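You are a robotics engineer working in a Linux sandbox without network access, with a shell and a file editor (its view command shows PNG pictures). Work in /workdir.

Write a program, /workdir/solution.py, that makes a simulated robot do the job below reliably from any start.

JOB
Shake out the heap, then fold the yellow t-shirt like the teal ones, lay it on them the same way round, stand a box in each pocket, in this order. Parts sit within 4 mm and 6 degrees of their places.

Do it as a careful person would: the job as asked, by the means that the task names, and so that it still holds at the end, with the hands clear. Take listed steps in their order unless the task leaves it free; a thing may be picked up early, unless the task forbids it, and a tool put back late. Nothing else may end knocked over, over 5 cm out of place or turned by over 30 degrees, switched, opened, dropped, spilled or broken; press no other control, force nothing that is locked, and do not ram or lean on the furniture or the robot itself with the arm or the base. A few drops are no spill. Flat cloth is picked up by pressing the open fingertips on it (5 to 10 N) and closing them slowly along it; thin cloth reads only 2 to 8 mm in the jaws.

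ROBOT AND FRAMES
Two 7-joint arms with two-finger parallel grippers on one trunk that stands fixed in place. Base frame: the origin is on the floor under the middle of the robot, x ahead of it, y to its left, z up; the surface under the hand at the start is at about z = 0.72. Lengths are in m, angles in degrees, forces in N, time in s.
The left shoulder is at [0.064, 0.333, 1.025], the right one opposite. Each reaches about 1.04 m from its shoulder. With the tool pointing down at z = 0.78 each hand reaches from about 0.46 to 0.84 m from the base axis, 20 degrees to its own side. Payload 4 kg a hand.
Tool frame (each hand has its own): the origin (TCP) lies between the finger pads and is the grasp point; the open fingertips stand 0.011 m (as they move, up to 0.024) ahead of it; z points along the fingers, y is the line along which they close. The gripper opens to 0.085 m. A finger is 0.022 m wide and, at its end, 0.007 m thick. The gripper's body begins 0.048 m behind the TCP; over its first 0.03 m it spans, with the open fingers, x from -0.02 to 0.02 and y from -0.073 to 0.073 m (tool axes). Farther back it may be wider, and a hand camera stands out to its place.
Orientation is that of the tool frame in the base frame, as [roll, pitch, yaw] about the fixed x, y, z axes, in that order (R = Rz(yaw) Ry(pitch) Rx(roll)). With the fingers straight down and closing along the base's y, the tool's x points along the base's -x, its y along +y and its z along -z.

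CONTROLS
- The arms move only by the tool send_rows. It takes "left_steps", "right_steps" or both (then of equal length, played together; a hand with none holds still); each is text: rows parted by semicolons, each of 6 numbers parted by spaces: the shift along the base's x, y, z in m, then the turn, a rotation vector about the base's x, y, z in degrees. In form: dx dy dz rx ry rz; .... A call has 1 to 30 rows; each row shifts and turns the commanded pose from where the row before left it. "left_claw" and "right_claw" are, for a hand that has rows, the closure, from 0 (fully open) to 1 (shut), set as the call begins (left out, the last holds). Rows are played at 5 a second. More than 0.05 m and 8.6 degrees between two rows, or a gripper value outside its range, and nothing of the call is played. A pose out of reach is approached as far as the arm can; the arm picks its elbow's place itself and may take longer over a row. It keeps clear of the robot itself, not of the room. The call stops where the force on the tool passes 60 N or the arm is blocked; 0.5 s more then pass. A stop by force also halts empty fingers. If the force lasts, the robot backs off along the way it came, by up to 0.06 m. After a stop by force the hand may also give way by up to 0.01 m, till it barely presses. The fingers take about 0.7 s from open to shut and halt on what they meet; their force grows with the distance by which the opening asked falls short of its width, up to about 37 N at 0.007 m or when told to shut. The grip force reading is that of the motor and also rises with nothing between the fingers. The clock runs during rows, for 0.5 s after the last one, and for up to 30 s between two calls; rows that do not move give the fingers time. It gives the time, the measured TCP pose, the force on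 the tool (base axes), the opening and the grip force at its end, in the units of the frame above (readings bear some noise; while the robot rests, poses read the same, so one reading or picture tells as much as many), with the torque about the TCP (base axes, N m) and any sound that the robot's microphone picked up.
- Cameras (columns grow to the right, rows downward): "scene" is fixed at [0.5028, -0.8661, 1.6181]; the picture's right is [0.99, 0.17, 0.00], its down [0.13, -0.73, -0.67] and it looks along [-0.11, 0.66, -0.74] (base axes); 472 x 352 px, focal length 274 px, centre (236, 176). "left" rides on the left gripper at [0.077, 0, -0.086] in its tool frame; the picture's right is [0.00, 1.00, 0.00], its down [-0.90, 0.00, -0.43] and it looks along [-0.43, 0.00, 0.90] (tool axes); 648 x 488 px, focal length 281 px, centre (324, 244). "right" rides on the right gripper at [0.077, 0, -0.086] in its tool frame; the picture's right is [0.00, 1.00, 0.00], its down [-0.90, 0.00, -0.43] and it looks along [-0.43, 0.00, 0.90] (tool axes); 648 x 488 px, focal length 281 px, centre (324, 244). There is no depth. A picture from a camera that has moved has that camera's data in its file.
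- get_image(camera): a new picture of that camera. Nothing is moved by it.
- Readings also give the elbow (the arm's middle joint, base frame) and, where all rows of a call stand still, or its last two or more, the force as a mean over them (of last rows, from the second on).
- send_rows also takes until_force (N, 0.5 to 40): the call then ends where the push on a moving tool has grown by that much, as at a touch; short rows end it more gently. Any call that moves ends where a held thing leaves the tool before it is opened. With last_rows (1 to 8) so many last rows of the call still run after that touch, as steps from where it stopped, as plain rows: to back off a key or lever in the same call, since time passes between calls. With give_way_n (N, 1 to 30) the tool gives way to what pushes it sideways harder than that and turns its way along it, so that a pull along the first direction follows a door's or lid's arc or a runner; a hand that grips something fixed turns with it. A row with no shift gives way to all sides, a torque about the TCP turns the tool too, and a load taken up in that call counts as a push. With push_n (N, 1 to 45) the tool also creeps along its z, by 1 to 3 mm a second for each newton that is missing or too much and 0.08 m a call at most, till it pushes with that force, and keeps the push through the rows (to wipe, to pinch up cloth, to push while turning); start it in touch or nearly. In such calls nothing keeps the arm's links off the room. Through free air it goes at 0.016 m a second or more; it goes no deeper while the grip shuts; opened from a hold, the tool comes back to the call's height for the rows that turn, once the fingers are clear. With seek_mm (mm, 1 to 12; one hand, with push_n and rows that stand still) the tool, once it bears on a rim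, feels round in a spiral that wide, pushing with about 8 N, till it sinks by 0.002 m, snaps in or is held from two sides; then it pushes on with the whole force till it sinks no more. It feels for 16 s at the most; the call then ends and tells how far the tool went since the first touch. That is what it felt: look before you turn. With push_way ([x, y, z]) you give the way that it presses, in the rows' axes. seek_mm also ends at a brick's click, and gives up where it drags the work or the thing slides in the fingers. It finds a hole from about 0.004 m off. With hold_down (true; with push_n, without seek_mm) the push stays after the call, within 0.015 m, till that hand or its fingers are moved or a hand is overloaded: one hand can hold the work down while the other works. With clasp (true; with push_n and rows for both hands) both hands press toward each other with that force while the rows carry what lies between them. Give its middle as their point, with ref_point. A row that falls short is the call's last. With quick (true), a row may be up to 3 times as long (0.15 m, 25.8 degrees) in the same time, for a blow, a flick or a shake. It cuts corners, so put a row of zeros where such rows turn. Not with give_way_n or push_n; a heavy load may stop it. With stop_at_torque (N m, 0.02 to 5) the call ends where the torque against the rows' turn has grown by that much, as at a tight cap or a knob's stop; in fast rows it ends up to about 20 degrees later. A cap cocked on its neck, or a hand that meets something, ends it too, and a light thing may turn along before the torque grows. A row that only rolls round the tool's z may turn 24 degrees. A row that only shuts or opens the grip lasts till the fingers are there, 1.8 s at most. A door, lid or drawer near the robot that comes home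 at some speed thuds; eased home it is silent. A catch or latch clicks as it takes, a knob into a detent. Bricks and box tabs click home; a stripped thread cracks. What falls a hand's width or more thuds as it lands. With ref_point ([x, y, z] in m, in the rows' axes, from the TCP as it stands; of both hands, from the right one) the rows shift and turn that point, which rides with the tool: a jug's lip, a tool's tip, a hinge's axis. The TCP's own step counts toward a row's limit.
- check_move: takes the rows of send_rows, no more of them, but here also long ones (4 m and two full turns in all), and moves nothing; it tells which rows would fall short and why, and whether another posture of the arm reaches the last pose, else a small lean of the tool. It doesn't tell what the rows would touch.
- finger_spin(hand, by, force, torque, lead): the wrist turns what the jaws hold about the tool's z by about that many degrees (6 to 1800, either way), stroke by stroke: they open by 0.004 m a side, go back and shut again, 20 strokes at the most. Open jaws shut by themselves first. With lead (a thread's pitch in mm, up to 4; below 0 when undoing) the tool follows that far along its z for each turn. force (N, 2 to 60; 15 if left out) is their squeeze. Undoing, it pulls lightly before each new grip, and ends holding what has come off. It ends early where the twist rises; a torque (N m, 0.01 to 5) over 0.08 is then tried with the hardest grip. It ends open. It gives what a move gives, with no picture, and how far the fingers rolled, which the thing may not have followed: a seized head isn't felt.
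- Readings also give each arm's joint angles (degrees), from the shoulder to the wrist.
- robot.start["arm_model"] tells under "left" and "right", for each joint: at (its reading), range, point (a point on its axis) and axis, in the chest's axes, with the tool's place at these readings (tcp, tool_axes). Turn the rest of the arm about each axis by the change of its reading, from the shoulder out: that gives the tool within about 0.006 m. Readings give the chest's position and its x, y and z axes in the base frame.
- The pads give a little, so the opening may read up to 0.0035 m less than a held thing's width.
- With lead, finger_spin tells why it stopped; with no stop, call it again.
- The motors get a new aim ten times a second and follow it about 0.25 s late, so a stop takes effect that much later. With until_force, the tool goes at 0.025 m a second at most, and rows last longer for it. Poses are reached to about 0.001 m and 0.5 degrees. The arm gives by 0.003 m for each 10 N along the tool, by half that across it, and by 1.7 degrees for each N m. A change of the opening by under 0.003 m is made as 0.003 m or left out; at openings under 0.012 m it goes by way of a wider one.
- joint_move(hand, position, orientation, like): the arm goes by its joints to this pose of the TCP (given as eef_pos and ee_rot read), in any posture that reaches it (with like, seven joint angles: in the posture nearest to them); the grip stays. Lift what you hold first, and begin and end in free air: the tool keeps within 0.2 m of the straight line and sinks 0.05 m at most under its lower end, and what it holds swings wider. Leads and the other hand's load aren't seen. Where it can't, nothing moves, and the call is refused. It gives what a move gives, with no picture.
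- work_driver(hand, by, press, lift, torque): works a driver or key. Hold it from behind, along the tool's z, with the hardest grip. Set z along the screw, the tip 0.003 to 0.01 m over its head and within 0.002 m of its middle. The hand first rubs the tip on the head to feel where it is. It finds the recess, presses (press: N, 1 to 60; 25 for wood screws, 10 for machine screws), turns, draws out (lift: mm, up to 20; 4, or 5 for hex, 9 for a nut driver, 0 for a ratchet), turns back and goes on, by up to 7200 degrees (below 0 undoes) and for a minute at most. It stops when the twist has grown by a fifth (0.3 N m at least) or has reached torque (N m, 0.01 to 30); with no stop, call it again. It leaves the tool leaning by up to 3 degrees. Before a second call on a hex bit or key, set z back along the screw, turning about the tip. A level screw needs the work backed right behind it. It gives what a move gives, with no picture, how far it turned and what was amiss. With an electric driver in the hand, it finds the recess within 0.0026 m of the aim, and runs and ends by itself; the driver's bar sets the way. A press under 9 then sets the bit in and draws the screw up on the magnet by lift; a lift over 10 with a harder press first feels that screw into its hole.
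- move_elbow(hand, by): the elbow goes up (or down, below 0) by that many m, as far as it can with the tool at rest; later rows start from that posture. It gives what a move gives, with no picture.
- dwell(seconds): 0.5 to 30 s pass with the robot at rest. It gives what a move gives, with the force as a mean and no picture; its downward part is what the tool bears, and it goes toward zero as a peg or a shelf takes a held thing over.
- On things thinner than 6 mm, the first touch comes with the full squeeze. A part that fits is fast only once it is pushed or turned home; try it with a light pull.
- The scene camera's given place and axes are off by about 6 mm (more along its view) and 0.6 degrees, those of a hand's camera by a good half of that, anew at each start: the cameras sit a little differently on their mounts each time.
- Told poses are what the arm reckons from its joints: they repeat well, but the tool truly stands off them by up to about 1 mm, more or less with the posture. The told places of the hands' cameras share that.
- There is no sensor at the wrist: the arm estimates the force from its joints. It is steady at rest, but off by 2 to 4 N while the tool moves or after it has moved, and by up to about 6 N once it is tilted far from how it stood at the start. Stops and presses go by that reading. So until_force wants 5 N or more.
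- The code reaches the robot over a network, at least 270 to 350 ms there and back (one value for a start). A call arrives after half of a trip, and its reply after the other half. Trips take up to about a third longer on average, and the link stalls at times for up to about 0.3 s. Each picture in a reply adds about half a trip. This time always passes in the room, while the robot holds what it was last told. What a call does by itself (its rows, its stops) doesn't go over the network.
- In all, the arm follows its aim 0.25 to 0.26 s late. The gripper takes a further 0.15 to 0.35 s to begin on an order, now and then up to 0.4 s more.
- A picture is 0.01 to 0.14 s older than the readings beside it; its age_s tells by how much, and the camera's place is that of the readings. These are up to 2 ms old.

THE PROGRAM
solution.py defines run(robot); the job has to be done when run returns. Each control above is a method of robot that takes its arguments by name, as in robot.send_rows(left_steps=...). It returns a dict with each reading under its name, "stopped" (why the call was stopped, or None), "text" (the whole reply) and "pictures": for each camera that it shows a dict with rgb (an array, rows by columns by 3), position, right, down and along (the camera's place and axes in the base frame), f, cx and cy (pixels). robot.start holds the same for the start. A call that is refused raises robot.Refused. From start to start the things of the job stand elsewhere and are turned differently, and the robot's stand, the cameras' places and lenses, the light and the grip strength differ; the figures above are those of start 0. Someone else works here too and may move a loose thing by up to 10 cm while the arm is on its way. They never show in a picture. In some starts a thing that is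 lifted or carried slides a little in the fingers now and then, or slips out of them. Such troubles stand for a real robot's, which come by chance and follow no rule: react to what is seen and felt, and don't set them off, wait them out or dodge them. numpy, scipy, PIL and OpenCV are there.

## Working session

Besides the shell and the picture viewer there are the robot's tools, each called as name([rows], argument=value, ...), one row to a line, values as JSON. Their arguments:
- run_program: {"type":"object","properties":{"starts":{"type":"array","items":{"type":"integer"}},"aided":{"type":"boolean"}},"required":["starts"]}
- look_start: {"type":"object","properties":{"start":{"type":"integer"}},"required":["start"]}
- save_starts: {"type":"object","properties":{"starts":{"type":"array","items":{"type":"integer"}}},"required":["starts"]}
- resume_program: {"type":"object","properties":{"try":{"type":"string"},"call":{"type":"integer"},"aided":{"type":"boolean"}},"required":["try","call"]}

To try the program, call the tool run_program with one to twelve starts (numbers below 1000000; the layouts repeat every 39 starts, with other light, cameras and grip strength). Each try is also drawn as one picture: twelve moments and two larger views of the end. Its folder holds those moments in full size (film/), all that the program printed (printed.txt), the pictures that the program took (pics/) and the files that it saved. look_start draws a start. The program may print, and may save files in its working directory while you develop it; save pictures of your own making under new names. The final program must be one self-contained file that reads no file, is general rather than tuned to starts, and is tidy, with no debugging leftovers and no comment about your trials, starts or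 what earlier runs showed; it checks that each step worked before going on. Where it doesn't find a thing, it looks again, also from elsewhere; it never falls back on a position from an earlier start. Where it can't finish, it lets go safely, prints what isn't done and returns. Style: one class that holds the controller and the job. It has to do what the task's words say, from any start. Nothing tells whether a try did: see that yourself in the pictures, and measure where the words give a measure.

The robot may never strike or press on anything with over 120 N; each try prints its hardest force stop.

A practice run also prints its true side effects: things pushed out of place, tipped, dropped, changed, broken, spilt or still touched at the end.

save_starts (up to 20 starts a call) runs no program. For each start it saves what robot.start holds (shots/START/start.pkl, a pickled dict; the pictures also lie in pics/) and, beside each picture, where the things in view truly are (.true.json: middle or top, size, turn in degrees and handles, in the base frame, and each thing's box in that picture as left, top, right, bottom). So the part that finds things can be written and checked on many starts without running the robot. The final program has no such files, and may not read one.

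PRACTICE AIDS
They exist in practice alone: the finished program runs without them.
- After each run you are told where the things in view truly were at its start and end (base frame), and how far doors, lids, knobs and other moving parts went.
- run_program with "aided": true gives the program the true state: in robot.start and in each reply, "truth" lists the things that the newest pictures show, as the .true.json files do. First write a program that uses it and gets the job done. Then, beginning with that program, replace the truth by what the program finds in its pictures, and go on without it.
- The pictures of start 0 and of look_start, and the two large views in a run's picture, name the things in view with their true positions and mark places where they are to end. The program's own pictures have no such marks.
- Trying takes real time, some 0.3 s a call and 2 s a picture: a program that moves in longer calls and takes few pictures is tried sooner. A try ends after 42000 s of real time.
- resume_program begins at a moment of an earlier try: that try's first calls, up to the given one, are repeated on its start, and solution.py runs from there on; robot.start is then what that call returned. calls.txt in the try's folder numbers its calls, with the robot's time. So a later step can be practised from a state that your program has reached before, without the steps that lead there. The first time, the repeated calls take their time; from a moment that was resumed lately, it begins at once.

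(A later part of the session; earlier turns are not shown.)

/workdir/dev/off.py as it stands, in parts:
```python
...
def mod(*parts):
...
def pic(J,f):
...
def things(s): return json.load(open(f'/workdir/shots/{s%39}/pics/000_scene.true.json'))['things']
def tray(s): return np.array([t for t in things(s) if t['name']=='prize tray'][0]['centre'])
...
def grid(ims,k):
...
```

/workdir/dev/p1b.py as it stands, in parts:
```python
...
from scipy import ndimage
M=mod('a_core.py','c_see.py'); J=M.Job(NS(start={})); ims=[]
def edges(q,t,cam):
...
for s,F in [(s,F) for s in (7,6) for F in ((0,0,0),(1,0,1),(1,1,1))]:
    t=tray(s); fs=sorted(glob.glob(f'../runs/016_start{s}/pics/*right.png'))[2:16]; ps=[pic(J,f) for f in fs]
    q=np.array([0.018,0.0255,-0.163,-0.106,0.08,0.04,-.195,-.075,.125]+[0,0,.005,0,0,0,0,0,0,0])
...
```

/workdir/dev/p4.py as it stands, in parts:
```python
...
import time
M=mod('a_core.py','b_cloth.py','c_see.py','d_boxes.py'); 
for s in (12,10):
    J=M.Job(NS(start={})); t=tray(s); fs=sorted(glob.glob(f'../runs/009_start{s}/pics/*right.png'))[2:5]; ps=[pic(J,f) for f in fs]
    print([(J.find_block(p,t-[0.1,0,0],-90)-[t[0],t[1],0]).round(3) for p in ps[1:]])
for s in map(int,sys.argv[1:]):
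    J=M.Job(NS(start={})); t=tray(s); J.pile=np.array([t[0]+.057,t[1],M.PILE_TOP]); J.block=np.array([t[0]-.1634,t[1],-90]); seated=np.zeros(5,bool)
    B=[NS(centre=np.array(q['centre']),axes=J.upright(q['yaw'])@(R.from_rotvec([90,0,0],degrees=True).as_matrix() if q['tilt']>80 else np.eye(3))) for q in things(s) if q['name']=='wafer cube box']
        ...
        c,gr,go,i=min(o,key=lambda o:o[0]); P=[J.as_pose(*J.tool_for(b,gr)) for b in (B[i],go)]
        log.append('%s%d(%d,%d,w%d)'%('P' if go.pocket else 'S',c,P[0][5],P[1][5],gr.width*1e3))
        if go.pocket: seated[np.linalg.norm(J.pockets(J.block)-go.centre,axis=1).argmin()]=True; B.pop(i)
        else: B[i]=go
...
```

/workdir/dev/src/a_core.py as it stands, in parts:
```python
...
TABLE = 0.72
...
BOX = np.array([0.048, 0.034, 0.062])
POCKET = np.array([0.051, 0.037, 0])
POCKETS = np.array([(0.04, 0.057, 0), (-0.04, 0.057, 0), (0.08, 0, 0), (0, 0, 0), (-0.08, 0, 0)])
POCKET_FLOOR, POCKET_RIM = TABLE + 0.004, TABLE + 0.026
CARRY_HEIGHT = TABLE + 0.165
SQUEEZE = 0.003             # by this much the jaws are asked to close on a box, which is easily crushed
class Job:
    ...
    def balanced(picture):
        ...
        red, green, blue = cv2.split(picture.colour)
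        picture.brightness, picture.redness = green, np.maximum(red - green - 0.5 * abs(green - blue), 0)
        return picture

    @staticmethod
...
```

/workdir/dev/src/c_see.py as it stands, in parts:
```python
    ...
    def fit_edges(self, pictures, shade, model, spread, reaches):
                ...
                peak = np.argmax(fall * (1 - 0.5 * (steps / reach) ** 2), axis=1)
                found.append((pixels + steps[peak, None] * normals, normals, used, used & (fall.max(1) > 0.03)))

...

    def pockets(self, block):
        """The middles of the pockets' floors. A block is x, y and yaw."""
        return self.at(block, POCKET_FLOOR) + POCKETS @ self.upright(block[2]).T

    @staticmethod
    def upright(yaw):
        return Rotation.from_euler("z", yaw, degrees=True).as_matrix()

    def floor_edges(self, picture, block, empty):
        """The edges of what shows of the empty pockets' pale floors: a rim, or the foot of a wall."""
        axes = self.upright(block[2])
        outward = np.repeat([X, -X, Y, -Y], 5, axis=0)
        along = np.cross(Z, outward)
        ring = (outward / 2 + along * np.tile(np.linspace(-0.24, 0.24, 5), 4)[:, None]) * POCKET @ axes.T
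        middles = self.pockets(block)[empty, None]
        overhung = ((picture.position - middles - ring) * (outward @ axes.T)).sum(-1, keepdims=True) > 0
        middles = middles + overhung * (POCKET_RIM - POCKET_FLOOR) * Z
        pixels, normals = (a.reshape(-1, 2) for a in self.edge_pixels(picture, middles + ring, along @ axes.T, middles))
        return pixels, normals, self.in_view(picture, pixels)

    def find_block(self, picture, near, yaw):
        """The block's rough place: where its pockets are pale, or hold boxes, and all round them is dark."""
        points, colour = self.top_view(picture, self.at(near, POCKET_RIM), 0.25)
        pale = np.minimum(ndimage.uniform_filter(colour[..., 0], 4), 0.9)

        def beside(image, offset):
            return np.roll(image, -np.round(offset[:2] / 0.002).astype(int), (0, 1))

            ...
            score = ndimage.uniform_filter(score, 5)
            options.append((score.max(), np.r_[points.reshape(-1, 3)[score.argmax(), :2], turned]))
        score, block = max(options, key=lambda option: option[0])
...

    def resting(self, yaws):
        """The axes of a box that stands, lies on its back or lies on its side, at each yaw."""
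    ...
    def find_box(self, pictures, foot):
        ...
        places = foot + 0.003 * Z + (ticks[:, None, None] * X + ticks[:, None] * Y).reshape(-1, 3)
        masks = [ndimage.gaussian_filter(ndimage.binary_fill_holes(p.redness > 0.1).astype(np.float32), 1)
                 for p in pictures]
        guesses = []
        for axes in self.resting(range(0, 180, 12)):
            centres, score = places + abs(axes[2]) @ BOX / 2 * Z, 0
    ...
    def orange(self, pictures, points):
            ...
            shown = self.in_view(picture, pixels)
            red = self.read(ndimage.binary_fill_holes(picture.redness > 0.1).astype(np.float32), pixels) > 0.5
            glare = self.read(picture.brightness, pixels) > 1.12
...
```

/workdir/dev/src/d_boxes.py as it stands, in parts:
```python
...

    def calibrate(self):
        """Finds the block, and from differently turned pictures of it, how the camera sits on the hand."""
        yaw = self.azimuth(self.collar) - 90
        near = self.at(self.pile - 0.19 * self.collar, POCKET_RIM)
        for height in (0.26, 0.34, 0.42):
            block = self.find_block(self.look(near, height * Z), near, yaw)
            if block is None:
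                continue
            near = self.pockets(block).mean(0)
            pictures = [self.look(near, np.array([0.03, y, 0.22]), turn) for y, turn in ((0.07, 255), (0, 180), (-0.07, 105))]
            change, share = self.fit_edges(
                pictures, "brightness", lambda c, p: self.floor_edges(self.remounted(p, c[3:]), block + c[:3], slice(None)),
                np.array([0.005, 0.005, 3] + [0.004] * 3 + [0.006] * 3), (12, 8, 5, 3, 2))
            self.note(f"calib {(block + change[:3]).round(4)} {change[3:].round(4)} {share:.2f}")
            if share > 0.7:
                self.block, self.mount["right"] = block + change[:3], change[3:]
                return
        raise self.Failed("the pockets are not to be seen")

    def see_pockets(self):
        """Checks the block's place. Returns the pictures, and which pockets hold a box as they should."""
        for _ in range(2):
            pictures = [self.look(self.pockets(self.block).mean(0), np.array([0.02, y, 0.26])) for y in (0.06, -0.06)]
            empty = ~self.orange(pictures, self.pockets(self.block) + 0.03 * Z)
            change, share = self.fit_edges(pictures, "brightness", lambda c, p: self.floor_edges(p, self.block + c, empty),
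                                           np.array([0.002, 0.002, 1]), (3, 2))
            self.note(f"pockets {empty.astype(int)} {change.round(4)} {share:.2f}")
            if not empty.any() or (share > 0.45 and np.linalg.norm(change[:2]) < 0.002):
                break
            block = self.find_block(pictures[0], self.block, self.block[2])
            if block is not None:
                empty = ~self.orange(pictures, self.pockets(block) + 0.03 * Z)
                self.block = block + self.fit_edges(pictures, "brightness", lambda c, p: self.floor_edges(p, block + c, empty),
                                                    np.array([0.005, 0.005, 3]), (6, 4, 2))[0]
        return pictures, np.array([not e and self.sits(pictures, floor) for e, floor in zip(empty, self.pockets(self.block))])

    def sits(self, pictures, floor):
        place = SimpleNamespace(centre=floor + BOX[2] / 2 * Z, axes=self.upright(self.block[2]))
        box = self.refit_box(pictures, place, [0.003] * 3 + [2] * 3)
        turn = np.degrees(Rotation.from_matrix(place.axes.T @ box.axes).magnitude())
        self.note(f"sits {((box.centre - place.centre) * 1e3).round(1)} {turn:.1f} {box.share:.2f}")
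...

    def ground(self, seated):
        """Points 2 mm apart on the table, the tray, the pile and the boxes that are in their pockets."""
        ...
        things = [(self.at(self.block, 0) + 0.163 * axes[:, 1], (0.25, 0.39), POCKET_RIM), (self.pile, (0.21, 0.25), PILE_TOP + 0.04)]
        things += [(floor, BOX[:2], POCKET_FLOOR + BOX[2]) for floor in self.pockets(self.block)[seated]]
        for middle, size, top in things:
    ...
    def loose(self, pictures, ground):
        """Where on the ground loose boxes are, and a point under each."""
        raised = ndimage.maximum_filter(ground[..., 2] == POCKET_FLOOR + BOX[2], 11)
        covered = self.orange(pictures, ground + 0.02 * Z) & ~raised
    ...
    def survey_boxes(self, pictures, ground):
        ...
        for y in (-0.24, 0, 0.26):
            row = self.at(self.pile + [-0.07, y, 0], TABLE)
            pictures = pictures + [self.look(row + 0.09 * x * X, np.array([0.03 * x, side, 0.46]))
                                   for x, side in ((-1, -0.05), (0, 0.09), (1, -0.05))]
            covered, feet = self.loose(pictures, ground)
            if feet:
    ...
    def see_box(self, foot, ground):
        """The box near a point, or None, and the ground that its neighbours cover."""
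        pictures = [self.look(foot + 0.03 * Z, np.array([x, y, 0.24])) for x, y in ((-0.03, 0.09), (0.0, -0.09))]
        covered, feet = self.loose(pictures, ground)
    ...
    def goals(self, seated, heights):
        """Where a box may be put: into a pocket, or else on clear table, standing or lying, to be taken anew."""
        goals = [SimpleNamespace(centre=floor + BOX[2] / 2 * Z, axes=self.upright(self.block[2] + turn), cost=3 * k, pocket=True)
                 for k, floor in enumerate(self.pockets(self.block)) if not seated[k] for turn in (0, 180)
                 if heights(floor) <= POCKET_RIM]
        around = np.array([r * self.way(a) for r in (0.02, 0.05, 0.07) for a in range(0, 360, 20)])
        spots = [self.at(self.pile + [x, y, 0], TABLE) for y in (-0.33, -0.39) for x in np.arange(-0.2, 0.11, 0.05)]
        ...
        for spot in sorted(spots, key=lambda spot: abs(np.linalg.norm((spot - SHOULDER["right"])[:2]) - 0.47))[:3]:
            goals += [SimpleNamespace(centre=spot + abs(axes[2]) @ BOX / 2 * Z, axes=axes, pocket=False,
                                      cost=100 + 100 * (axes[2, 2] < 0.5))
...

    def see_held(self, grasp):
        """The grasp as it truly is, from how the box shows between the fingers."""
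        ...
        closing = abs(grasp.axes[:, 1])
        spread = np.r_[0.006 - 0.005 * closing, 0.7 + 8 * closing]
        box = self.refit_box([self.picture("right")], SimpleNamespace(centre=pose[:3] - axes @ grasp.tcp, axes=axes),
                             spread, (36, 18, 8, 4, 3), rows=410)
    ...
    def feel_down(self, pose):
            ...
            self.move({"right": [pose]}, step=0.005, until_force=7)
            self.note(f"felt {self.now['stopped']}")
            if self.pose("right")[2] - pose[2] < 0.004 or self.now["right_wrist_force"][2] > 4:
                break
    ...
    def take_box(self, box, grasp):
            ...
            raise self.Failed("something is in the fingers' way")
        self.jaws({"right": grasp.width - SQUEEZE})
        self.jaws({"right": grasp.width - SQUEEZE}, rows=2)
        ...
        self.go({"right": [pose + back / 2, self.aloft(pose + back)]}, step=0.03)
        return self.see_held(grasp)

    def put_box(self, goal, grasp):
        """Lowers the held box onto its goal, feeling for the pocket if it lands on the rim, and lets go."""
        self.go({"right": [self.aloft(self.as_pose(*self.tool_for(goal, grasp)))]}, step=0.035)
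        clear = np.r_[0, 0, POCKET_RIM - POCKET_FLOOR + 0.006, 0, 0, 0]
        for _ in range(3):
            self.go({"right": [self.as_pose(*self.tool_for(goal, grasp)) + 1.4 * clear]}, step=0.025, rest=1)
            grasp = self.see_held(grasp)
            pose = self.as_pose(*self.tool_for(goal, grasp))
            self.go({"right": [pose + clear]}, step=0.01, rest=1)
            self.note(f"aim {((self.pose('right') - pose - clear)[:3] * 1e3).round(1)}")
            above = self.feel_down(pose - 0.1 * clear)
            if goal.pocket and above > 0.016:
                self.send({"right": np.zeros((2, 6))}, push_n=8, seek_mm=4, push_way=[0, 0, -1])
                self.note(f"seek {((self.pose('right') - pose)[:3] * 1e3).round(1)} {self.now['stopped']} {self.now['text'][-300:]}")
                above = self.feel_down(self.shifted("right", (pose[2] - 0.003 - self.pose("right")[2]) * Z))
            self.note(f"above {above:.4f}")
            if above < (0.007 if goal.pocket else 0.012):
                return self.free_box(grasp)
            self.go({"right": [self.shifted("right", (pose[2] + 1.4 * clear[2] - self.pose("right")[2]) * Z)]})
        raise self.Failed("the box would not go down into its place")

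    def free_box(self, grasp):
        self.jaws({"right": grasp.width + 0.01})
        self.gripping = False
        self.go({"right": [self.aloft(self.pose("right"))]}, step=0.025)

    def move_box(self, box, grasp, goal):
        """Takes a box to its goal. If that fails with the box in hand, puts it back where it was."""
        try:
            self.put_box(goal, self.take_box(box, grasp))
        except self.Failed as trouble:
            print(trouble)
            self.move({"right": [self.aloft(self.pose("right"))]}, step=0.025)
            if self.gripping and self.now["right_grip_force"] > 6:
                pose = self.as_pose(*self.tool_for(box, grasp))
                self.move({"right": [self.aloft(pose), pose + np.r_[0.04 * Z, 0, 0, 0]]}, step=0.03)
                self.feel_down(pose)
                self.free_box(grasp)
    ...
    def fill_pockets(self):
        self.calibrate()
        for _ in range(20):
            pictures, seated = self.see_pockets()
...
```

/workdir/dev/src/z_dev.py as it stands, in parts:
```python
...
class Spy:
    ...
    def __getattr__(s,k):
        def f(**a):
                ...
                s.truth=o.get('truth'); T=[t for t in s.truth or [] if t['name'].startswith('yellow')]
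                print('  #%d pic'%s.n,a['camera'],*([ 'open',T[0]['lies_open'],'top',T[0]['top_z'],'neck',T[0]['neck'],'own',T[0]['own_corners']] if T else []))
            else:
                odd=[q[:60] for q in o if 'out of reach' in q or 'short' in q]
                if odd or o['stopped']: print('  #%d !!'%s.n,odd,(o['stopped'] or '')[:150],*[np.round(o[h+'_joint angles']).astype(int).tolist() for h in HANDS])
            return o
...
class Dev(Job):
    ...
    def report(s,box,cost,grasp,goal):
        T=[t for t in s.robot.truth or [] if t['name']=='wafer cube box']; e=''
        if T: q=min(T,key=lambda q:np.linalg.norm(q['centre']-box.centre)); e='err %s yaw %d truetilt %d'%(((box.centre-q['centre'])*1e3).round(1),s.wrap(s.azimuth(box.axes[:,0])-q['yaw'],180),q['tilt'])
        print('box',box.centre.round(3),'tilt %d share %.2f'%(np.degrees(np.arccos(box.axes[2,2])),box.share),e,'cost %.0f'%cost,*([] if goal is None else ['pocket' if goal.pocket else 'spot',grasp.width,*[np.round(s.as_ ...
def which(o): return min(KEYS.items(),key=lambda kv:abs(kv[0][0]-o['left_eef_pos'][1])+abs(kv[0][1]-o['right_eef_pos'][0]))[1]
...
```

```bash
cd /workdir/dev; python3 - <<'E'
p='src/a_core.py'; s=open(p).read()
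s=s.replace("POCKET = np.array([0.051, 0.037, 0])\n","POCKET, BLOCK = np.array([0.0506, 0.0365, 0]), np.array([0.25, 0.12, 0])\n")
s=s.replace("POCKET_FLOOR, POCKET_RIM = TABLE + 0.004, TABLE + 0.026","BLOCK_MIDDLE = np.array([0, 0.028, 0])\nPOCKET_DEPTH, POCKET_RIM = 0.021, TABLE + 0.025")
s=s.replace('''green - 0.5 * abs(green - blue), 0)
''','''green - 0.5 * abs(green - blue), 0)
        picture.orange = ndimage.binary_fill_holes(picture.redness > 0.1).astype(np.float32)
''')
open(p,'w').write(s)
p='src/c_see.py'; s=open(p).read()
a=s.index("    def pockets(self"); b=s.index("    def find_block")
s=s[:a]+'''    def pockets(self, block):
        """The middles of the pockets' floors. A block is x, y, z and yaw."""
        return block[:3] - POCKET_DEPTH * Z + POCKETS @ self.upright(block[3]).T

    @staticmethod
    def upright(yaw):
        return Rotation.from_euler("z", yaw, degrees=True).as_matrix()

    def rim_edges(self, picture, block):
        """The edges of the block's grey top. Beyond each lies a darker wall, or else a paler floor."""
        axes = self.upright(block[3])
        outward = np.repeat([X, -X, Y, -Y], 5, axis=0)
        along = np.cross(Z, outward)
        ring = outward / 2 + along * np.tile(np.linspace(-0.36, 0.36, 5), 4)[:, None]
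        points = block[:3] + np.vstack([*(POCKETS[:, None] + ring * POCKET), BLOCK_MIDDLE + ring * BLOCK]) @ axes.T
        beyond = np.vstack([-outward] * len(POCKETS) + [outward]) @ axes.T
        wall = ((picture.position - points) * beyond).sum(1, keepdims=True) / (picture.position[2] - block[2])
        pixels, normals = self.edge_pixels(picture, points, np.cross(Z, beyond), points - 0.01 * beyond * np.sign(wall))
        hidden = sum(self.read(picture.orange, pixels + step * normals) for step in (-4, 0, 4)) > 0
        return pixels, normals, self.in_view(picture, pixels) & ~hidden & (abs(wall[:, 0] - 0.035) > 0.045)

    def refit_block(self, pictures, block, spread, reaches):
        change, share = self.fit_edges(pictures, "brightness", lambda c, p: self.rim_edges(p, block + c),
                                       np.array([spread, spread, 0.0005, 300 * spread]), reaches)
        return block + change, share

'''+s[b:]
s=s.replace("np.r_[points.reshape(-1, 3)[score.argmax(), :2], turned]","np.r_[points.reshape(-1, 3)[score.argmax()], turned]")
s=s.replace('''        masks = [ndimage.gaussian_filter(ndimage.binary_fill_holes(p.redness > 0.1).astype(np.float32), 1)
                 for p in pictures]
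''','''        masks = [ndimage.gaussian_filter(picture.orange, 1) for picture in pictures]
''')
s=s.replace("self.read(ndimage.binary_fill_holes(picture.redness > 0.1).astype(np.float32), pixels)","self.read(picture.orange, pixels)")
s=s.replace("(fall.max(1) > 0.03)","(fall.max(1) > 0.02)")
open(p,'w').write(s)
E
cat > p5.py <<'E'
from off import *
import re
M=mod('a_core.py','b_cloth.py','c_see.py','d_boxes.py')
for s in (7,6):
    J=M.Job(NS(start={})); t=tray(s); S=shots(f'016_start{s}'); K=list(S); ps=[pic(J,S[k]) for k in K[1:5]]
    b=J.find_block(ps[0],t-[0.13,0,0],-90)
    ch,sh=J.fit_edges(ps,'brightness',lambda c,p:J.rim_edges(J.remounted(p,c[4:]),b+c[:4]),np.array([.005,.005,.002,3]+[.004]*3+[.006]*3),(12,8,5,3,2))
    b=b+ch[:4]; m=ch[4:]; print(s,(b-[t[0],t[1],0,0]).round(4),m.round(4),round(sh,2)); P=lambda k:J.remounted(pic(J,S[k]),m)
    L=open(f'../runs/016_start{s}/log.txt').read().split('\n'); T=[q for q in things(s) if q['name']=='wafer cube box']; done=set()
    for i,l in enumerate(L[:420]):
        if l.startswith('box'):
            c=np.array(l[5:l.index(']')].split(),float); q=min(T,key=lambda q:np.linalg.norm(q['centre']-c))
            if np.linalg.norm(q['centre']-c)>.01 or tuple(q['centre']) in done: continue
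            done.add(tuple(q['centre'])); ks=[int(re.search(r'#(\d+)',x)[1]) for x in L[:i] if 'pic right' in x][-2:]; ps=[P(k) for k in ks]
            bx=J.find_box(ps,J.at(c+[.004,-.003,0],.72)); print('  ',ks,((bx.centre-q['centre'])*1e3).round(1),'tilt',round(np.degrees(np.arccos(bx.axes[2,2]))),q['tilt'],round(bx.share,2))
        if ' held ' in l and l.startswith('#') and int(l.split(', ')[2])<850 and i<150:
            k=int(l.split()[0][1:]); b2,sh=J.refit_block([P(k)],b,.002,(6,4,3)); print('   held',k,((b2-b)*[1e3,1e3,1e3,1]).round(1),round(sh,2))
E
python3 p5.py
```

```text
7 [-1.62400e-01 -4.00000e-04  7.43900e-01 -8.94807e+01] [-0.0029  0.0012  0.012   0.0071  0.0101 -0.0104] 0.89
   [24, 26] [ 1.3  0.3 -2.6] tilt 10 11 0.92
   held 38 [-0.1 -0.4  0.1 -0. ] 0.8
   [54, 56] [ 0.5  0.1 -2.1] tilt 0 0 0.95
   held 68 [ 0.4 -0.6 -0.2 -0.1] 0.9
   [85, 87] [ 0.8  0.3 -1.8] tilt 89 90 1.0
   [89, 91] [ 0.7 -0.1 -1.9] tilt 0 0 0.87
   held 103 [-0.8 -0.  -0.2  0. ] 0.88Traceback (most recent call last):
  File "/workdir/dev/p5.py", line 16, in <module>
    if ' held ' in l and l.startswith('#') and int(l.split(', ')[2])<850 and i<150:
                                               ~~~^^^^^^^^^^^^^^^^^^
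ValueError: invalid literal for int() with base 10: '0.0002'
```

```bash
cd /workdir/dev; sed -i 's/POCKET_DEPTH, POCKET_RIM = 0.021, TABLE + 0.025/POCKET_DEPTH, POCKET_RIM = 0.022, TABLE + 0.026/' src/a_core.py; cat > p6.py <<'E'
from off import *
M=mod('a_core.py','b_cloth.py','c_see.py','d_boxes.py'); s=7
J=M.Job(NS(start={})); t=tray(s); S=shots(f'016_start{s}'); K=list(S); m=np.array([-0.0027,0.0011,0.012,0.006,0.0065,-0.002]); ims=[]
for k in K[5:10]:
    p=J.remounted(pic(J,S[k]),m); print(k,p.position.round(3),p.along.round(2)); im=p.rgb[:,:,::-1].copy(); im[p.orange>0,1]=255; ims.append(cv2.resize(im[:300],None,fx=.6,fy=.6))
grid(ims,3)
E
python3 p6.py
```

```text
14 [ 0.334 -0.321  0.973] [-0.37 -0.27 -0.89]
16 [ 0.336 -0.436  0.973] [-0.35  0.16 -0.92]
18 [ 0.322 -0.664  1.168] [-0.26  0.08 -0.96]
20 [ 0.441 -0.529  1.167] [-0.29 -0.25 -0.92]
22 [ 0.56  -0.665  1.168] [-0.35  0.08 -0.93]
```

View /workdir/dev/a.png

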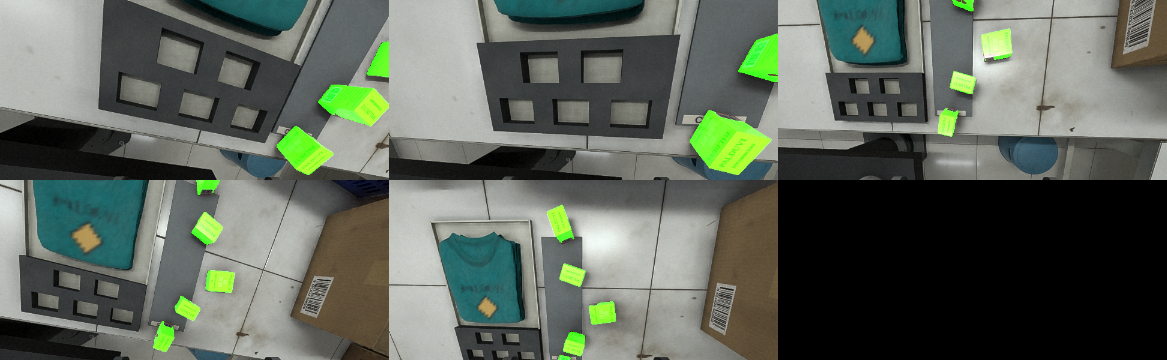

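```bash
cd /workdir/dev; python3 - <<'E'
p='src/d_boxes.py'; s=open(p).read()
def between(a,b,new):
    global s
    i=s.index(a); j=s.index(b,i); s=s[:i]+new+s[j:]
between("    def calibrate(self)","    def ground(self",'''    def calibrate(self):
        """Finds the block, and from differently turned pictures of it, how the camera sits on the hand."""
        yaw = self.azimuth(self.collar) - 90
        near = self.at(self.pile - 0.19 * self.collar, POCKET_RIM)
        for height in (0.32, 0.38, 0.44):
            pictures = [self.look(near, height * Z)]
            block = self.find_block(pictures[0], near, yaw)
            if block is None:
                continue
            near = block[:3] + self.upright(block[3]) @ BLOCK_MIDDLE
            pictures += [self.look(near, np.array([x, y, 0.21]), turn)
                         for x, y, turn in ((0.02, 0.12, 255), (0.08, 0, 180), (0.02, -0.1, 105))]
            change, share = self.fit_edges(
                pictures, "brightness", lambda c, p: self.rim_edges(self.remounted(p, c[4:]), block + c[:4]),
                np.array([0.005, 0.005, 0.001, 1] + [0.004] * 3 + [0.005] * 3), (14, 10, 6, 4, 2, 2))
            self.note(f"calib {(block + change[:4]).round(4)} {change[4:].round(4)} {share:.2f}")
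            if share > 0.6:
                self.block, self.mount["right"] = block + change[:4], change[4:]
                return
        raise self.Failed("the pockets are not to be seen")

    def see_pockets(self):
        """Checks the block's place. Returns the pictures, and which pockets hold a box as they should."""
        for _ in range(3):
            pictures = [self.look(self.pockets(self.block).mean(0), np.array([0.02, y, 0.27])) for y in (0.07, -0.07)]
            block, share = self.refit_block(pictures, self.block, 0.002, (5, 3, 2))
            self.note(f"pockets {(block - self.block).round(4)} {share:.2f}")
            if share > 0.5:
                self.block = block
                return pictures, np.array([self.sits(pictures, k) for k in range(len(POCKETS))])
            block = self.find_block(self.look(self.block[:3], 0.4 * Z), self.block, self.block[3])
            if block is not None:
                self.block = self.refit_block(pictures, block, 0.005, (8, 5, 3))[0]
        raise self.Failed("the pockets are not to be seen")

    def seat(self, block, pocket, turn=0):
        """The pose of a box that stands in a pocket."""
        return SimpleNamespace(centre=self.pockets(block)[pocket] + BOX[2] / 2 * Z, axes=self.upright(block[3] + turn),
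                               pocket=pocket, turn=turn, cost=3 * pocket)

    def sits(self, pictures, pocket):
        seat = self.seat(self.block, pocket)
        if not self.orange(pictures, seat.centre[None]).all():
            return False
        box = self.refit_box(pictures, seat, [0.002] * 3 + [1.5] * 3)
        turn = np.degrees(Rotation.from_matrix(seat.axes.T @ box.axes).magnitude())
        self.note(f"sits {pocket} {((box.centre - seat.centre) * 1e3).round(1)} {turn:.1f} {box.share:.2f}")
        return box.share > 0.6 and np.linalg.norm(box.centre - seat.centre) < 0.004 and turn < 6

''')
s=s.replace("self.upright(self.block[2])","self.upright(self.block[3])")
s=s.replace("things += [(floor, BOX[:2], POCKET_FLOOR + BOX[2]) for","things += [(floor, BOX[:2], SEATED_TOP) for").replace("ground[..., 2] == POCKET_FLOOR + BOX[2]","ground[..., 2] == SEATED_TOP")
s=s.replace('''            row = self.at(self.pile + [-0.07, y, 0], TABLE)
            pictures = pictures + [self.look(row + 0.09 * x * X, np.array([0.03 * x, side, 0.46]))
                                   for x, side in ((-1, -0.05), (0, 0.09), (1, -0.05))]
''','''            pictures = pictures + [self.look(self.at(self.pile + [x, y, 0], TABLE), np.array([0, side, 0.46]))
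                                   for x, side in ((-0.14, -0.07), (0.06, -0.07), (0.06, 0.1), (-0.14, 0.1))]
''')
s=s.replace("for x, y in ((-0.03, 0.09), (0.0, -0.09))]","for x, y in ((-0.06, 0.08), (0.04, 0.02), (-0.03, -0.09))]")
between("        goals = [SimpleNamespace(centre=floor","        around =",'''        goals = [self.seat(self.block, k, turn) for k, floor in enumerate(self.pockets(self.block)) for turn in (0, 180)
                 if not seated[k] and heights(floor) <= POCKET_RIM]
''')
s=s.replace("pocket=False,","pocket=None,")
s=s.replace("def see_held(self, grasp):","def see_held(self, picture, grasp):").replace('box = self.refit_box([self.picture("right")], SimpleNamespace(centre=pose[:3]','box = self.refit_box([picture], SimpleNamespace(centre=pose[:3]')
s=s.replace("spread = np.r_[0.006 - 0.005 * closing, 0.7 + 8 * closing]","spread = np.r_[0.005 - 0.004 * closing, 1 + 6 * closing]")
s=s.replace("        return self.see_held(grasp)\n",'        return self.see_held(self.picture("right"), grasp)\n').replace("grasp.width - SQUEEZE",'grasp.width - self.v["sq"]')
s=s.replace('''            self.note(f"felt {self.now['stopped']}")\n''','')
between("    def put_box(self","    def free_box",'''    def put_box(self, goal, grasp):
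        """Lines the held box up with its goal by sight, lowers it and lets go. A box that meets a pocket's
        rim turns in the fingers, so it is looked at again when just inside, and else lifted to try anew."""
        def over(height):
            return self.as_pose(*self.tool_for(goal, grasp)) + np.r_[height * Z + nudge, 0, 0, 0]

        nudge = 0 * X
        self.go({"right": [self.aloft(over(0))]}, step=0.035)
        for _ in range(8):
            aim = over(POCKET_DEPTH + 0.008)
            self.go({"right": [aim]}, step=0.02, rest=1)
            picture = self.picture("right")
            grasp = self.see_held(picture, grasp)
            if goal.pocket is not None:
                block, share = self.refit_block([picture], self.block, 0.001, (8, 4, 3))
                self.note(f"rim {((block - self.block) * 1e3).round(1)} {share:.2f}")
                goal = self.seat(block, goal.pocket, goal.turn) if share > 0.5 else goal
                if np.linalg.norm(self.wrap(over(POCKET_DEPTH + 0.008) - aim) / [1, 1, 2, 1000, 1000, 1000]) > 0.003:
                    continue
                self.go({"right": [over(POCKET_DEPTH + 0.003)]}, step=0.01, rest=1)
                self.note(f"aim {((self.pose('right') - over(POCKET_DEPTH + 0.003))[:3] * 1e3).round(1)}")
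                above = self.feel_down(over(POCKET_DEPTH - 0.005))
                before, grasp = grasp, self.see_held(self.picture("right"), grasp)
                swing = goal.axes @ (before.axes @ grasp.axes.T @ -Z + Z) * BOX[2] + goal.axes @ (before.tcp - grasp.tcp)
                self.note(f"tried {above:.4f} {(swing * 1e3).round(1)}")
                if above > 0.003 or np.linalg.norm(swing) > 0.003:
                    nudge = nudge - 0.0007 * self.unit(self.at(swing, 0))
                    self.go({"right": [self.shifted("right", 0.016 * Z)]})
                    continue
                grasp = before
            above = self.feel_down(over(-0.001))
            self.note(f"above {above:.4f}")
            if above < 0.008:
                return self.free_box(grasp)
        raise self.Failed("the box would not go down into its place")

''')
s=s.replace('''self.now["right_grip_force"] > 6''','''self.now["right_grip_force"] > 2''')
open(p,'w').write(s)
p='src/a_core.py'; s=open(p).read()
s=s.replace("CARRY_HEIGHT =","SEATED_TOP = POCKET_RIM - POCKET_DEPTH + BOX[2]\nCARRY_HEIGHT =")
open(p,'w').write(s)
p='src/c_see.py'; s=open(p).read()
between("    def resting(self","        masks = [",'''    def resting(self, yaws, tilts=(90,)):
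        """The axes of a box that stands, or is tipped onto its back or its side, at each yaw."""
        rests = Rotation.from_rotvec([0 * X] + [tilt * way for tilt in tilts for way in (X, Y)], degrees=True).as_matrix()
        return np.array([self.upright(yaw) @ rest for rest in rests for yaw in yaws])

    def find_box(self, pictures, foot):
        """The box whose outline fits the pictures best near a point on the surface, or None.
        On the block it may hang in a pocket at any slant."""
        ticks = np.arange(-0.021, 0.022, 0.003)
        lifts, tilts = ((0, -0.012), (90, 25, -25, 55, -55)) if foot[2] == POCKET_RIM else ((0.002,), (90,))
        places = foot + np.stack(np.meshgrid(ticks, ticks, lifts), -1).reshape(-1, 3)
''')
s=s.replace("self.resting(range(0, 180, 12))","self.resting(range(0, 180, 12), tilts)")
open(p,'w').write(s)
p='src/z_dev.py'; s=open(p).read()
s=s.replace("'pocket' if goal.pocket else 'spot',grasp.width,","goal.pocket,round(grasp.width,3),").replace("print('  #%d pic'%s.n,a['camera'],*([ 'open'","T and a['camera']=='left' and print('  #%d pic'%s.n,a['camera'],*([ 'open'").replace("if odd or o['stopped']:","if odd or o['stopped'] and 'as was asked' not in o['stopped']:").replace("[:150]","[:90]")
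open(p,'w').write(s)
E
sed -i 's/J.block=np.array(\[t\[0\]-.1634,t\[1\],-90\])/J.block=np.array([t[0]-.1634,t[1],.746,-90])/; s/if go.pocket else/if go.pocket is not None else/; s/if go.pocket:/if go.pocket is not None:/; s/-\[t\[0\],t\[1\],0\]/-[t[0],t[1],0,0]/' p4.py; python3 p4.py 5 | tail -1
cat > src/x3.py <<'E'
def run(robot):
    j=Dev(Spy(robot)); j.v={'sq':{6:.005,7:.004,5:.007,21:.004,24:.005,2:.02,11:.004,26:.004,27:.005,31:.004,16:.003,12:.004}.get(which(j.now),.004)}
    try: j.survey(); j.fill_pockets()
    except j.Failed as e: print('FAILED',e)
    j.note('end')
E
sed -i 's/for _ in range(20):/for _ in range(11):/' src/d_boxes.py; ./mk.sh a_core.py b_cloth.py c_see.py d_boxes.py z_dev.py x3.py
```

```text
5 P1(0,0,w48) P7(0,0,w34) P6(0,0,w48) P9(0,0,w48) S217(-66,-66,w47) S138(17,-72,w48) P14(0,0,w48) 2s
```

run_program(starts=[7,6,5,2,26,21], aided=true)

```text
start 7: the program ran to its end; ended at 1181 s after 786 calls; force stops 0; side effects: none; picture: runs/017_start7/film.png
truly, at the start (base frame, m): yellow t-shirt middle [0.708, 0.423, 0.752], its own corners (two of the hem, then the upper outer ends) [[0.705, 0.343, 0.721], [0.704, 0.416, 0.721], [0.811, 0.463, 0.721], [0.626, 0.375, 0.721]], the middle of its top edge [0.739, 0.504, 0.725], 20% lying open; wafer cube box middle [0.27, -0.57, 0.756], turned -13.0 degrees; wafer cube box middle [0.358, -0.609, 0.757], turned 75.0 degrees; wafer cube box middle [0.536, -0.608, 0.757], turned 72.0 degrees; wafer cube box middle [0.44, -0.68, 0.737], turned -170.0 degrees; wafer cube box middle [0.635, -0.583, 0.755], turned 21.0 degrees; cubes board middle [0.45, -0.575, 0.723], turned -90.0 degrees; folded teal t-shirt middle [0.517, -0.378, 0.755], turned -90.0 degrees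; folded teal t-shirt middle [0.52, -0.382, 0.734], turned -90.0 degrees; prize tray middle [0.46, -0.38, 0.733], turned -90.0 degrees; strawberry wafer multipack middle [0.801, -0.606, 0.977], turned 87.0 degrees; pandan wafer multipack middle [0.801, -0.609, 0.889], turned 87.0 degrees; left full carton flap middle [0.534, -0.905, 1.122], turned to 243.0 degrees (shut 0.0, open 190.0); near empty carton flap middle [0.779, -0.285, 1.004], turned to 212.0 degrees (shut 0.0, open 190.0); strawberry wafer multipack middle [0.867, -0.608, 0.977], turned 87.0 degrees; strawberry wafer multipack middle [0.867, -0.615, 0.889], turned 87.0 degrees
truly, at the end (base frame, m): yellow t-shirt middle [0.708, 0.423, 0.752], its own corners (two of the hem, then the upper outer ends) [[0.705, 0.343, 0.721], [0.704, 0.416, 0.721], [0.811, 0.463, 0.721], [0.626, 0.375, 0.721]], the middle of its top edge [0.739, 0.504, 0.725], 20% lying open; wafer cube box middle [0.355, -0.42, 0.755], turned -90.0 degrees; wafer cube box middle [0.355, -0.34, 0.755], turned 90.0 degrees; wafer cube box middle [0.536, -0.608, 0.757], turned 72.0 degrees; wafer cube box middle [0.44, -0.68, 0.737], turned -170.0 degrees; wafer cube box middle [0.635, -0.583, 0.755], turned 21.0 degrees; prize tray middle [0.46, -0.38, 0.733], turned -90.0 degrees; folded teal t-shirt middle [0.517, -0.379, 0.755], turned -90.0 degrees; folded teal t-shirt middle [0.52, -0.382, 0.734], turned -90.0 degrees; cubes board middle [0.45, -0.575, 0.723], turned -90.0 degrees; near empty carton flap middle [0.779, -0.285, 1.004], turned to 212.0 degrees (shut 0.0, open 190.0)
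truly, parts that move: left full carton flap turns from 0 (shut) to 190 (open) degrees: 243 at the start, 243 to 243 on the way, 243 at the end; near empty carton flap turns from 0 (shut) to 190 (open) degrees: 212 at the start, 212 to 212 on the way, 212 at the end

start 6: the program ran to its end; ended at 1053 s after 702 calls; force stops 0; side effects: none; picture: runs/017_start6/film.png
truly, at the start (base frame, m): yellow t-shirt middle [0.674, 0.443, 0.752], its own corners (two of the hem, then the upper outer ends) [[0.704, 0.369, 0.721], [0.673, 0.435, 0.721], [0.752, 0.521, 0.721], [0.619, 0.366, 0.721]], the middle of its top edge [0.67, 0.53, 0.725], 21% lying open; wafer cube box middle [0.258, -0.601, 0.757], turned 153.0 degrees; wafer cube box middle [0.339, -0.578, 0.757], turned 79.0 degrees; wafer cube box middle [0.408, -0.596, 0.757], turned -90.0 degrees; wafer cube box middle [0.478, -0.634, 0.757], turned -107.0 degrees; wafer cube box middle [0.54, -0.601, 0.757], turned -92.0 degrees; strawberry wafer multipack middle [0.751, -0.606, 0.977], turned 87.0 degrees; pandan wafer multipack middle [0.751, -0.609, 0.889], turned 87.0 degrees; cubes board middle [0.402, -0.596, 0.723], turned -92.0 degrees; folded teal t-shirt middle [0.467, -0.378, 0.755], turned -90.0 degrees; strawberry wafer multipack middle [0.817, -0.608, 0.977], turned 87.0 degrees; folded teal t-shirt middle [0.47, -0.382, 0.734], turned -90.0 degrees; near empty carton flap middle [0.729, -0.285, 1.004], turned to 212.0 degrees (shut 0.0, open 190.0); pandan wafer multipack middle [0.738, -0.82, 0.889], turned 87.0 degrees; prize tray middle [0.41, -0.38, 0.733], turned -90.0 degrees; strawberry wafer multipack middle [0.883, -0.614, 0.977], turned 87.0 degrees
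truly, at the end (base frame, m): yellow t-shirt middle [0.674, 0.443, 0.752], its own corners (two of the hem, then the upper outer ends) [[0.704, 0.369, 0.721], [0.673, 0.435, 0.721], [0.752, 0.521, 0.721], [0.619, 0.366, 0.721]], the middle of its top edge [0.67, 0.53, 0.725], 21% lying open; wafer cube box middle [0.306, -0.421, 0.755], turned 90.0 degrees; wafer cube box middle [0.306, -0.34, 0.755], turned 90.0 degrees; wafer cube box middle [0.248, -0.38, 0.755], turned -90.0 degrees; wafer cube box middle [0.249, -0.461, 0.755], turned -90.0 degrees; wafer cube box middle [0.524, -0.602, 0.757], turned -94.0 degrees; cubes board middle [0.402, -0.596, 0.723], turned -92.0 degrees; pandan wafer multipack middle [0.751, -0.609, 0.889], turned 87.0 degrees; strawberry wafer multipack middle [0.751, -0.606, 0.977], turned 87.0 degrees; folded teal t-shirt middle [0.468, -0.378, 0.755], turned -90.0 degrees; folded teal t-shirt middle [0.471, -0.382, 0.734], turned -90.0 degrees; pandan wafer multipack middle [0.738, -0.82, 0.889], turned 87.0 degrees; strawberry wafer multipack middle [0.817, -0.608, 0.977], turned 87.0 degrees; prize tray middle [0.411, -0.38, 0.733], turned -90.0 degrees; pandan wafer multipack middle [0.804, -0.826, 0.889], turned 87.0 degrees; low blue crate middle [0.876, -0.761, 0.845], turned -93.0 degrees
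truly, parts that move: near empty carton flap turns from 0 (shut) to 190 (open) degrees: 212 at the start, 212 to 212 on the way, 212 at the end

start 5: the program ran to its end; ended at 953 s after 614 calls; force stops 0; side effects: none; picture: runs/017_start5/film.png
truly, at the start (base frame, m): yellow t-shirt middle [0.831, 0.514, 0.752], its own corners (two of the hem, then the upper outer ends) [[0.812, 0.437, 0.721], [0.826, 0.509, 0.721], [0.94, 0.532, 0.721], [0.741, 0.485, 0.721]], the middle of its top edge [0.878, 0.588, 0.725], 21% lying open; wafer cube box middle [0.408, -0.51, 0.757], turned 65.0 degrees; wafer cube box middle [0.493, -0.485, 0.757], turned 15.0 degrees; wafer cube box middle [0.558, -0.494, 0.757], turned -80.0 degrees; wafer cube box middle [0.623, -0.485, 0.757], turned -84.0 degrees; wafer cube box middle [0.723, -0.572, 0.737], turned 21.0 degrees; cubes board middle [0.552, -0.495, 0.723], turned -82.0 degrees; left full carton flap middle [0.634, -0.805, 1.122], turned to 243.0 degrees (shut 0.0, open 190.0); folded teal t-shirt middle [0.617, -0.278, 0.755], turned -90.0 degrees; strawberry wafer multipack middle [0.901, -0.506, 0.977], turned 87.0 degrees; prize tray middle [0.56, -0.28, 0.733], turned -90.0 degrees; folded teal t-shirt middle [0.62, -0.282, 0.734], turned -90.0 degrees; pandan wafer multipack middle [0.888, -0.721, 0.889], turned 87.0 degrees; near empty carton flap middle [0.879, -0.185, 1.004], turned to 212.0 degrees (shut 0.0, open 190.0); strawberry wafer multipack middle [0.967, -0.508, 0.977], turned 87.0 degrees
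truly, at the end (base frame, m): yellow t-shirt middle [0.831, 0.514, 0.752], its own corners (two of the hem, then the upper outer ends) [[0.812, 0.437, 0.721], [0.826, 0.509, 0.721], [0.94, 0.532, 0.721], [0.741, 0.485, 0.721]], the middle of its top edge [0.878, 0.588, 0.725], 21% lying open; wafer cube box middle [0.455, -0.32, 0.755], turned 89.0 degrees; wafer cube box middle [0.399, -0.208, 0.762], turned 90.0 degrees; wafer cube box middle [0.57, -0.492, 0.757], turned -84.0 degrees; wafer cube box middle [0.623, -0.485, 0.757], turned -84.0 degrees; wafer cube box middle [0.723, -0.572, 0.737], turned 21.0 degrees; prize tray middle [0.56, -0.28, 0.733], turned -90.0 degrees; folded teal t-shirt middle [0.617, -0.278, 0.755], turned -90.0 degrees; folded teal t-shirt middle [0.62, -0.282, 0.734], turned -90.0 degrees; cubes board middle [0.552, -0.495, 0.723], turned -82.0 degrees
truly, parts that move: left full carton flap turns from 0 (shut) to 190 (open) degrees: 243 at the start, 243 to 243 on the way, 243 at the end; near empty carton flap turns from 0 (shut) to 190 (open) degrees: 212 at the start, 212 to 212 on the way, 212 at the end

start 2: the program ran to its end; ended at 850 s after 550 calls; force stops 0; side effects: cubes broken; cubes broken; cubes broken; cubes broken; picture: runs/017_start2/film.png
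truly, at the start (base frame, m): yellow t-shirt middle [0.695, 0.763, 0.752], its own corners (two of the hem, then the upper outer ends) [[0.69, 0.684, 0.721], [0.691, 0.757, 0.721], [0.799, 0.801, 0.721], [0.612, 0.717, 0.721]], the middle of its top edge [0.728, 0.844, 0.725], 20% lying open; wafer cube box middle [0.316, -0.285, 0.757], turned 94.0 degrees; wafer cube box middle [0.409, -0.278, 0.757], turned -93.0 degrees; wafer cube box middle [0.475, -0.282, 0.757], turned -91.0 degrees; wafer cube box middle [0.541, -0.286, 0.757], turned -95.0 degrees; wafer cube box middle [0.607, -0.289, 0.757], turned -93.0 degrees; folded teal t-shirt middle [0.517, -0.078, 0.755], turned -90.0 degrees; folded teal t-shirt middle [0.52, -0.082, 0.734], turned -90.0 degrees; cubes board middle [0.469, -0.282, 0.723], turned -93.0 degrees; prize tray middle [0.46, -0.08, 0.733], turned -90.0 degrees; strawberry wafer multipack middle [0.801, -0.306, 0.977], turned 87.0 degrees; near empty carton flap middle [0.779, 0.016, 1.004], turned to 212.0 degrees (shut 0.0, open 190.0); pandan wafer multipack middle [0.801, -0.308, 0.889], turned 87.0 degrees; strawberry wafer multipack middle [0.867, -0.308, 0.977], turned 87.0 degrees; left full carton flap middle [0.534, -0.605, 1.122], turned to 243.0 degrees (shut 0.0, open 190.0); cardboard liner flap middle [0.942, -0.199, 0.94], turned to 93.0 degrees (shut 0.0, open 93.0)
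truly, at the end (base frame, m): yellow t-shirt middle [0.695, 0.763, 0.752], its own corners (two of the hem, then the upper outer ends) [[0.69, 0.684, 0.721], [0.691, 0.757, 0.721], [0.799, 0.801, 0.721], [0.612, 0.717, 0.721]], the middle of its top edge [0.728, 0.844, 0.725], 20% lying open; wafer cube box middle [0.419, -0.116, 0.757], turned 92.0 degrees; wafer cube box middle [0.411, -0.27, 0.757], turned -95.0 degrees; wafer cube box middle [0.354, 0.008, 0.777], turned -1.0 degrees; wafer cube box middle [0.541, -0.293, 0.757], turned -96.0 degrees; wafer cube box middle [0.607, -0.289, 0.757], turned -93.0 degrees; prize tray middle [0.461, -0.08, 0.733], turned -90.0 degrees; folded teal t-shirt middle [0.542, -0.076, 0.734], turned -88.0 degrees; folded teal t-shirt middle [0.556, -0.07, 0.755], turned -84.0 degrees; cubes board middle [0.469, -0.281, 0.723], turned -93.0 degrees; near empty carton flap middle [0.779, 0.016, 1.004], turned to 212.0 degrees (shut 0.0, open 190.0)
truly, parts that move: near empty carton flap turns from 0 (shut) to 190 (open) degrees: 212 at the start, 212 to 212 on the way, 212 at the end; left full carton flap turns from 0 (shut) to 190 (open) degrees: 243 at the start, 243 to 243 on the way, 243 at the end; cardboard liner flap turns from 0 (shut) to 93 (open) degrees: 93 at the start, 93 to 93 on the way, 93 at the end

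start 26: the program ran to its end; ended at 478 s after 298 calls; force stops 0; side effects: none; picture: runs/017_start26/film.png
truly, at the start (base frame, m): yellow t-shirt middle [0.778, 0.414, 0.752], its own corners (two of the hem, then the upper outer ends) [[0.761, 0.337, 0.721], [0.773, 0.409, 0.721], [0.886, 0.435, 0.721], [0.689, 0.382, 0.721]], the middle of its top edge [0.823, 0.489, 0.725], 21% lying open; wafer cube box middle [0.316, -0.547, 0.755], turned 131.0 degrees; wafer cube box middle [0.441, -0.633, 0.756], turned -67.0 degrees; wafer cube box middle [0.506, -0.575, 0.757], turned -88.0 degrees; wafer cube box middle [0.573, -0.638, 0.755], turned 84.0 degrees; wafer cube box middle [0.66, -0.623, 0.757], turned -45.0 degrees; prize tray middle [0.51, -0.38, 0.733], turned -90.0 degrees; cubes board middle [0.5, -0.575, 0.723], turned -90.0 degrees; folded teal t-shirt middle [0.567, -0.378, 0.755], turned -90.0 degrees; folded teal t-shirt middle [0.57, -0.382, 0.734], turned -90.0 degrees; near empty carton flap middle [0.829, -0.285, 1.004], turned to 212.0 degrees (shut 0.0, open 190.0)
truly, at the end (base frame, m): yellow t-shirt middle [0.778, 0.414, 0.752], its own corners (two of the hem, then the upper outer ends) [[0.761, 0.337, 0.721], [0.773, 0.409, 0.721], [0.886, 0.435, 0.721], [0.689, 0.382, 0.721]], the middle of its top edge [0.823, 0.489, 0.725], 21% lying open; wafer cube box middle [0.406, -0.419, 0.755], turned 90.0 degrees; wafer cube box middle [0.406, -0.34, 0.755], turned -90.0 degrees; wafer cube box middle [0.349, -0.46, 0.755], turned -90.0 degrees; wafer cube box middle [0.573, -0.638, 0.755], turned 84.0 degrees; wafer cube box middle [0.66, -0.623, 0.757], turned -45.0 degrees; cubes board middle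 [0.5, -0.575, 0.723], turned -90.0 degrees; left full carton flap middle [0.584, -0.905, 1.122], turned to 243.0 degrees (shut 0.0, open 190.0); folded teal t-shirt middle [0.569, -0.378, 0.755], turned -90.0 degrees; prize tray middle [0.512, -0.38, 0.733], turned -90.0 degrees; folded teal t-shirt middle [0.572, -0.381, 0.734], turned -90.0 degrees; strawberry wafer multipack middle [0.851, -0.606, 0.977], turned 87.0 degrees
truly, parts that move: near empty carton flap turns from 0 (shut) to 190 (open) degrees: 212 at the start, 212 to 212 on the way, 212 at the end; left full carton flap turns from 0 (shut) to 190 (open) degrees: 243 at the start, 243 to 243 on the way, 243 at the end

start 21: the program ran to its end; ended at 1053 s after 725 calls; force stops 0; side effects: none; picture: runs/017_start21/film.png
truly, at the start (base frame, m): yellow t-shirt middle [0.704, 0.183, 0.752], its own corners (two of the hem, then the upper outer ends) [[0.716, 0.104, 0.721], [0.701, 0.176, 0.721], [0.797, 0.242, 0.721], [0.632, 0.121, 0.721]], the middle of its top edge [0.718, 0.269, 0.725], 21% lying open; wafer cube box middle [0.324, -0.775, 0.757], turned -92.0 degrees; wafer cube box middle [0.307, -0.88, 0.737], turned -3.0 degrees; wafer cube box middle [0.456, -0.804, 0.757], turned -74.0 degrees; wafer cube box middle [0.522, -0.775, 0.757], turned -92.0 degrees; wafer cube box middle [0.381, -0.782, 0.757], turned -114.0 degrees; cubes board middle [0.45, -0.775, 0.723], turned -90.0 degrees; prize tray middle [0.46, -0.58, 0.733], turned -90.0 degrees; folded teal t-shirt middle [0.517, -0.578, 0.755], turned -90.0 degrees; folded teal t-shirt middle [0.52, -0.582, 0.734], turned -90.0 degrees
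truly, at the end (base frame, m): yellow t-shirt middle [0.704, 0.183, 0.752], its own corners (two of the hem, then the upper outer ends) [[0.716, 0.104, 0.721], [0.701, 0.176, 0.721], [0.797, 0.242, 0.721], [0.632, 0.121, 0.721]], the middle of its top edge [0.718, 0.269, 0.725], 21% lying open; wafer cube box middle [0.357, -0.62, 0.755], turned -90.0 degrees; wafer cube box middle [0.299, -0.501, 0.755], turned -90.0 degrees; wafer cube box middle [0.299, -0.661, 0.755], turned -90.0 degrees; wafer cube box middle [0.299, -0.58, 0.755], turned -90.0 degrees; wafer cube box middle [0.356, -0.541, 0.755], turned -90.0 degrees; prize tray middle [0.462, -0.58, 0.733], turned -90.0 degrees; folded teal t-shirt middle [0.519, -0.579, 0.755], turned -90.0 degrees; folded teal t-shirt middle [0.522, -0.582, 0.734], turned -90.0 degrees; cubes board middle [0.45, -0.775, 0.723], turned -90.0 degrees
truly, parts that move: left full carton flap turns from 0 (shut) to 190 (open) degrees: 243 at the start, 243 to 243 on the way, 243 at the end; near empty carton flap turns from 0 (shut) to 190 (open) degrees: 212 at the start, 212 to 212 on the way, 212 at the end; cardboard liner flap turns from 0 (shut) to 93 (open) degrees: 93 at the start, 93 to 93 on the way, 93 at the end
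```

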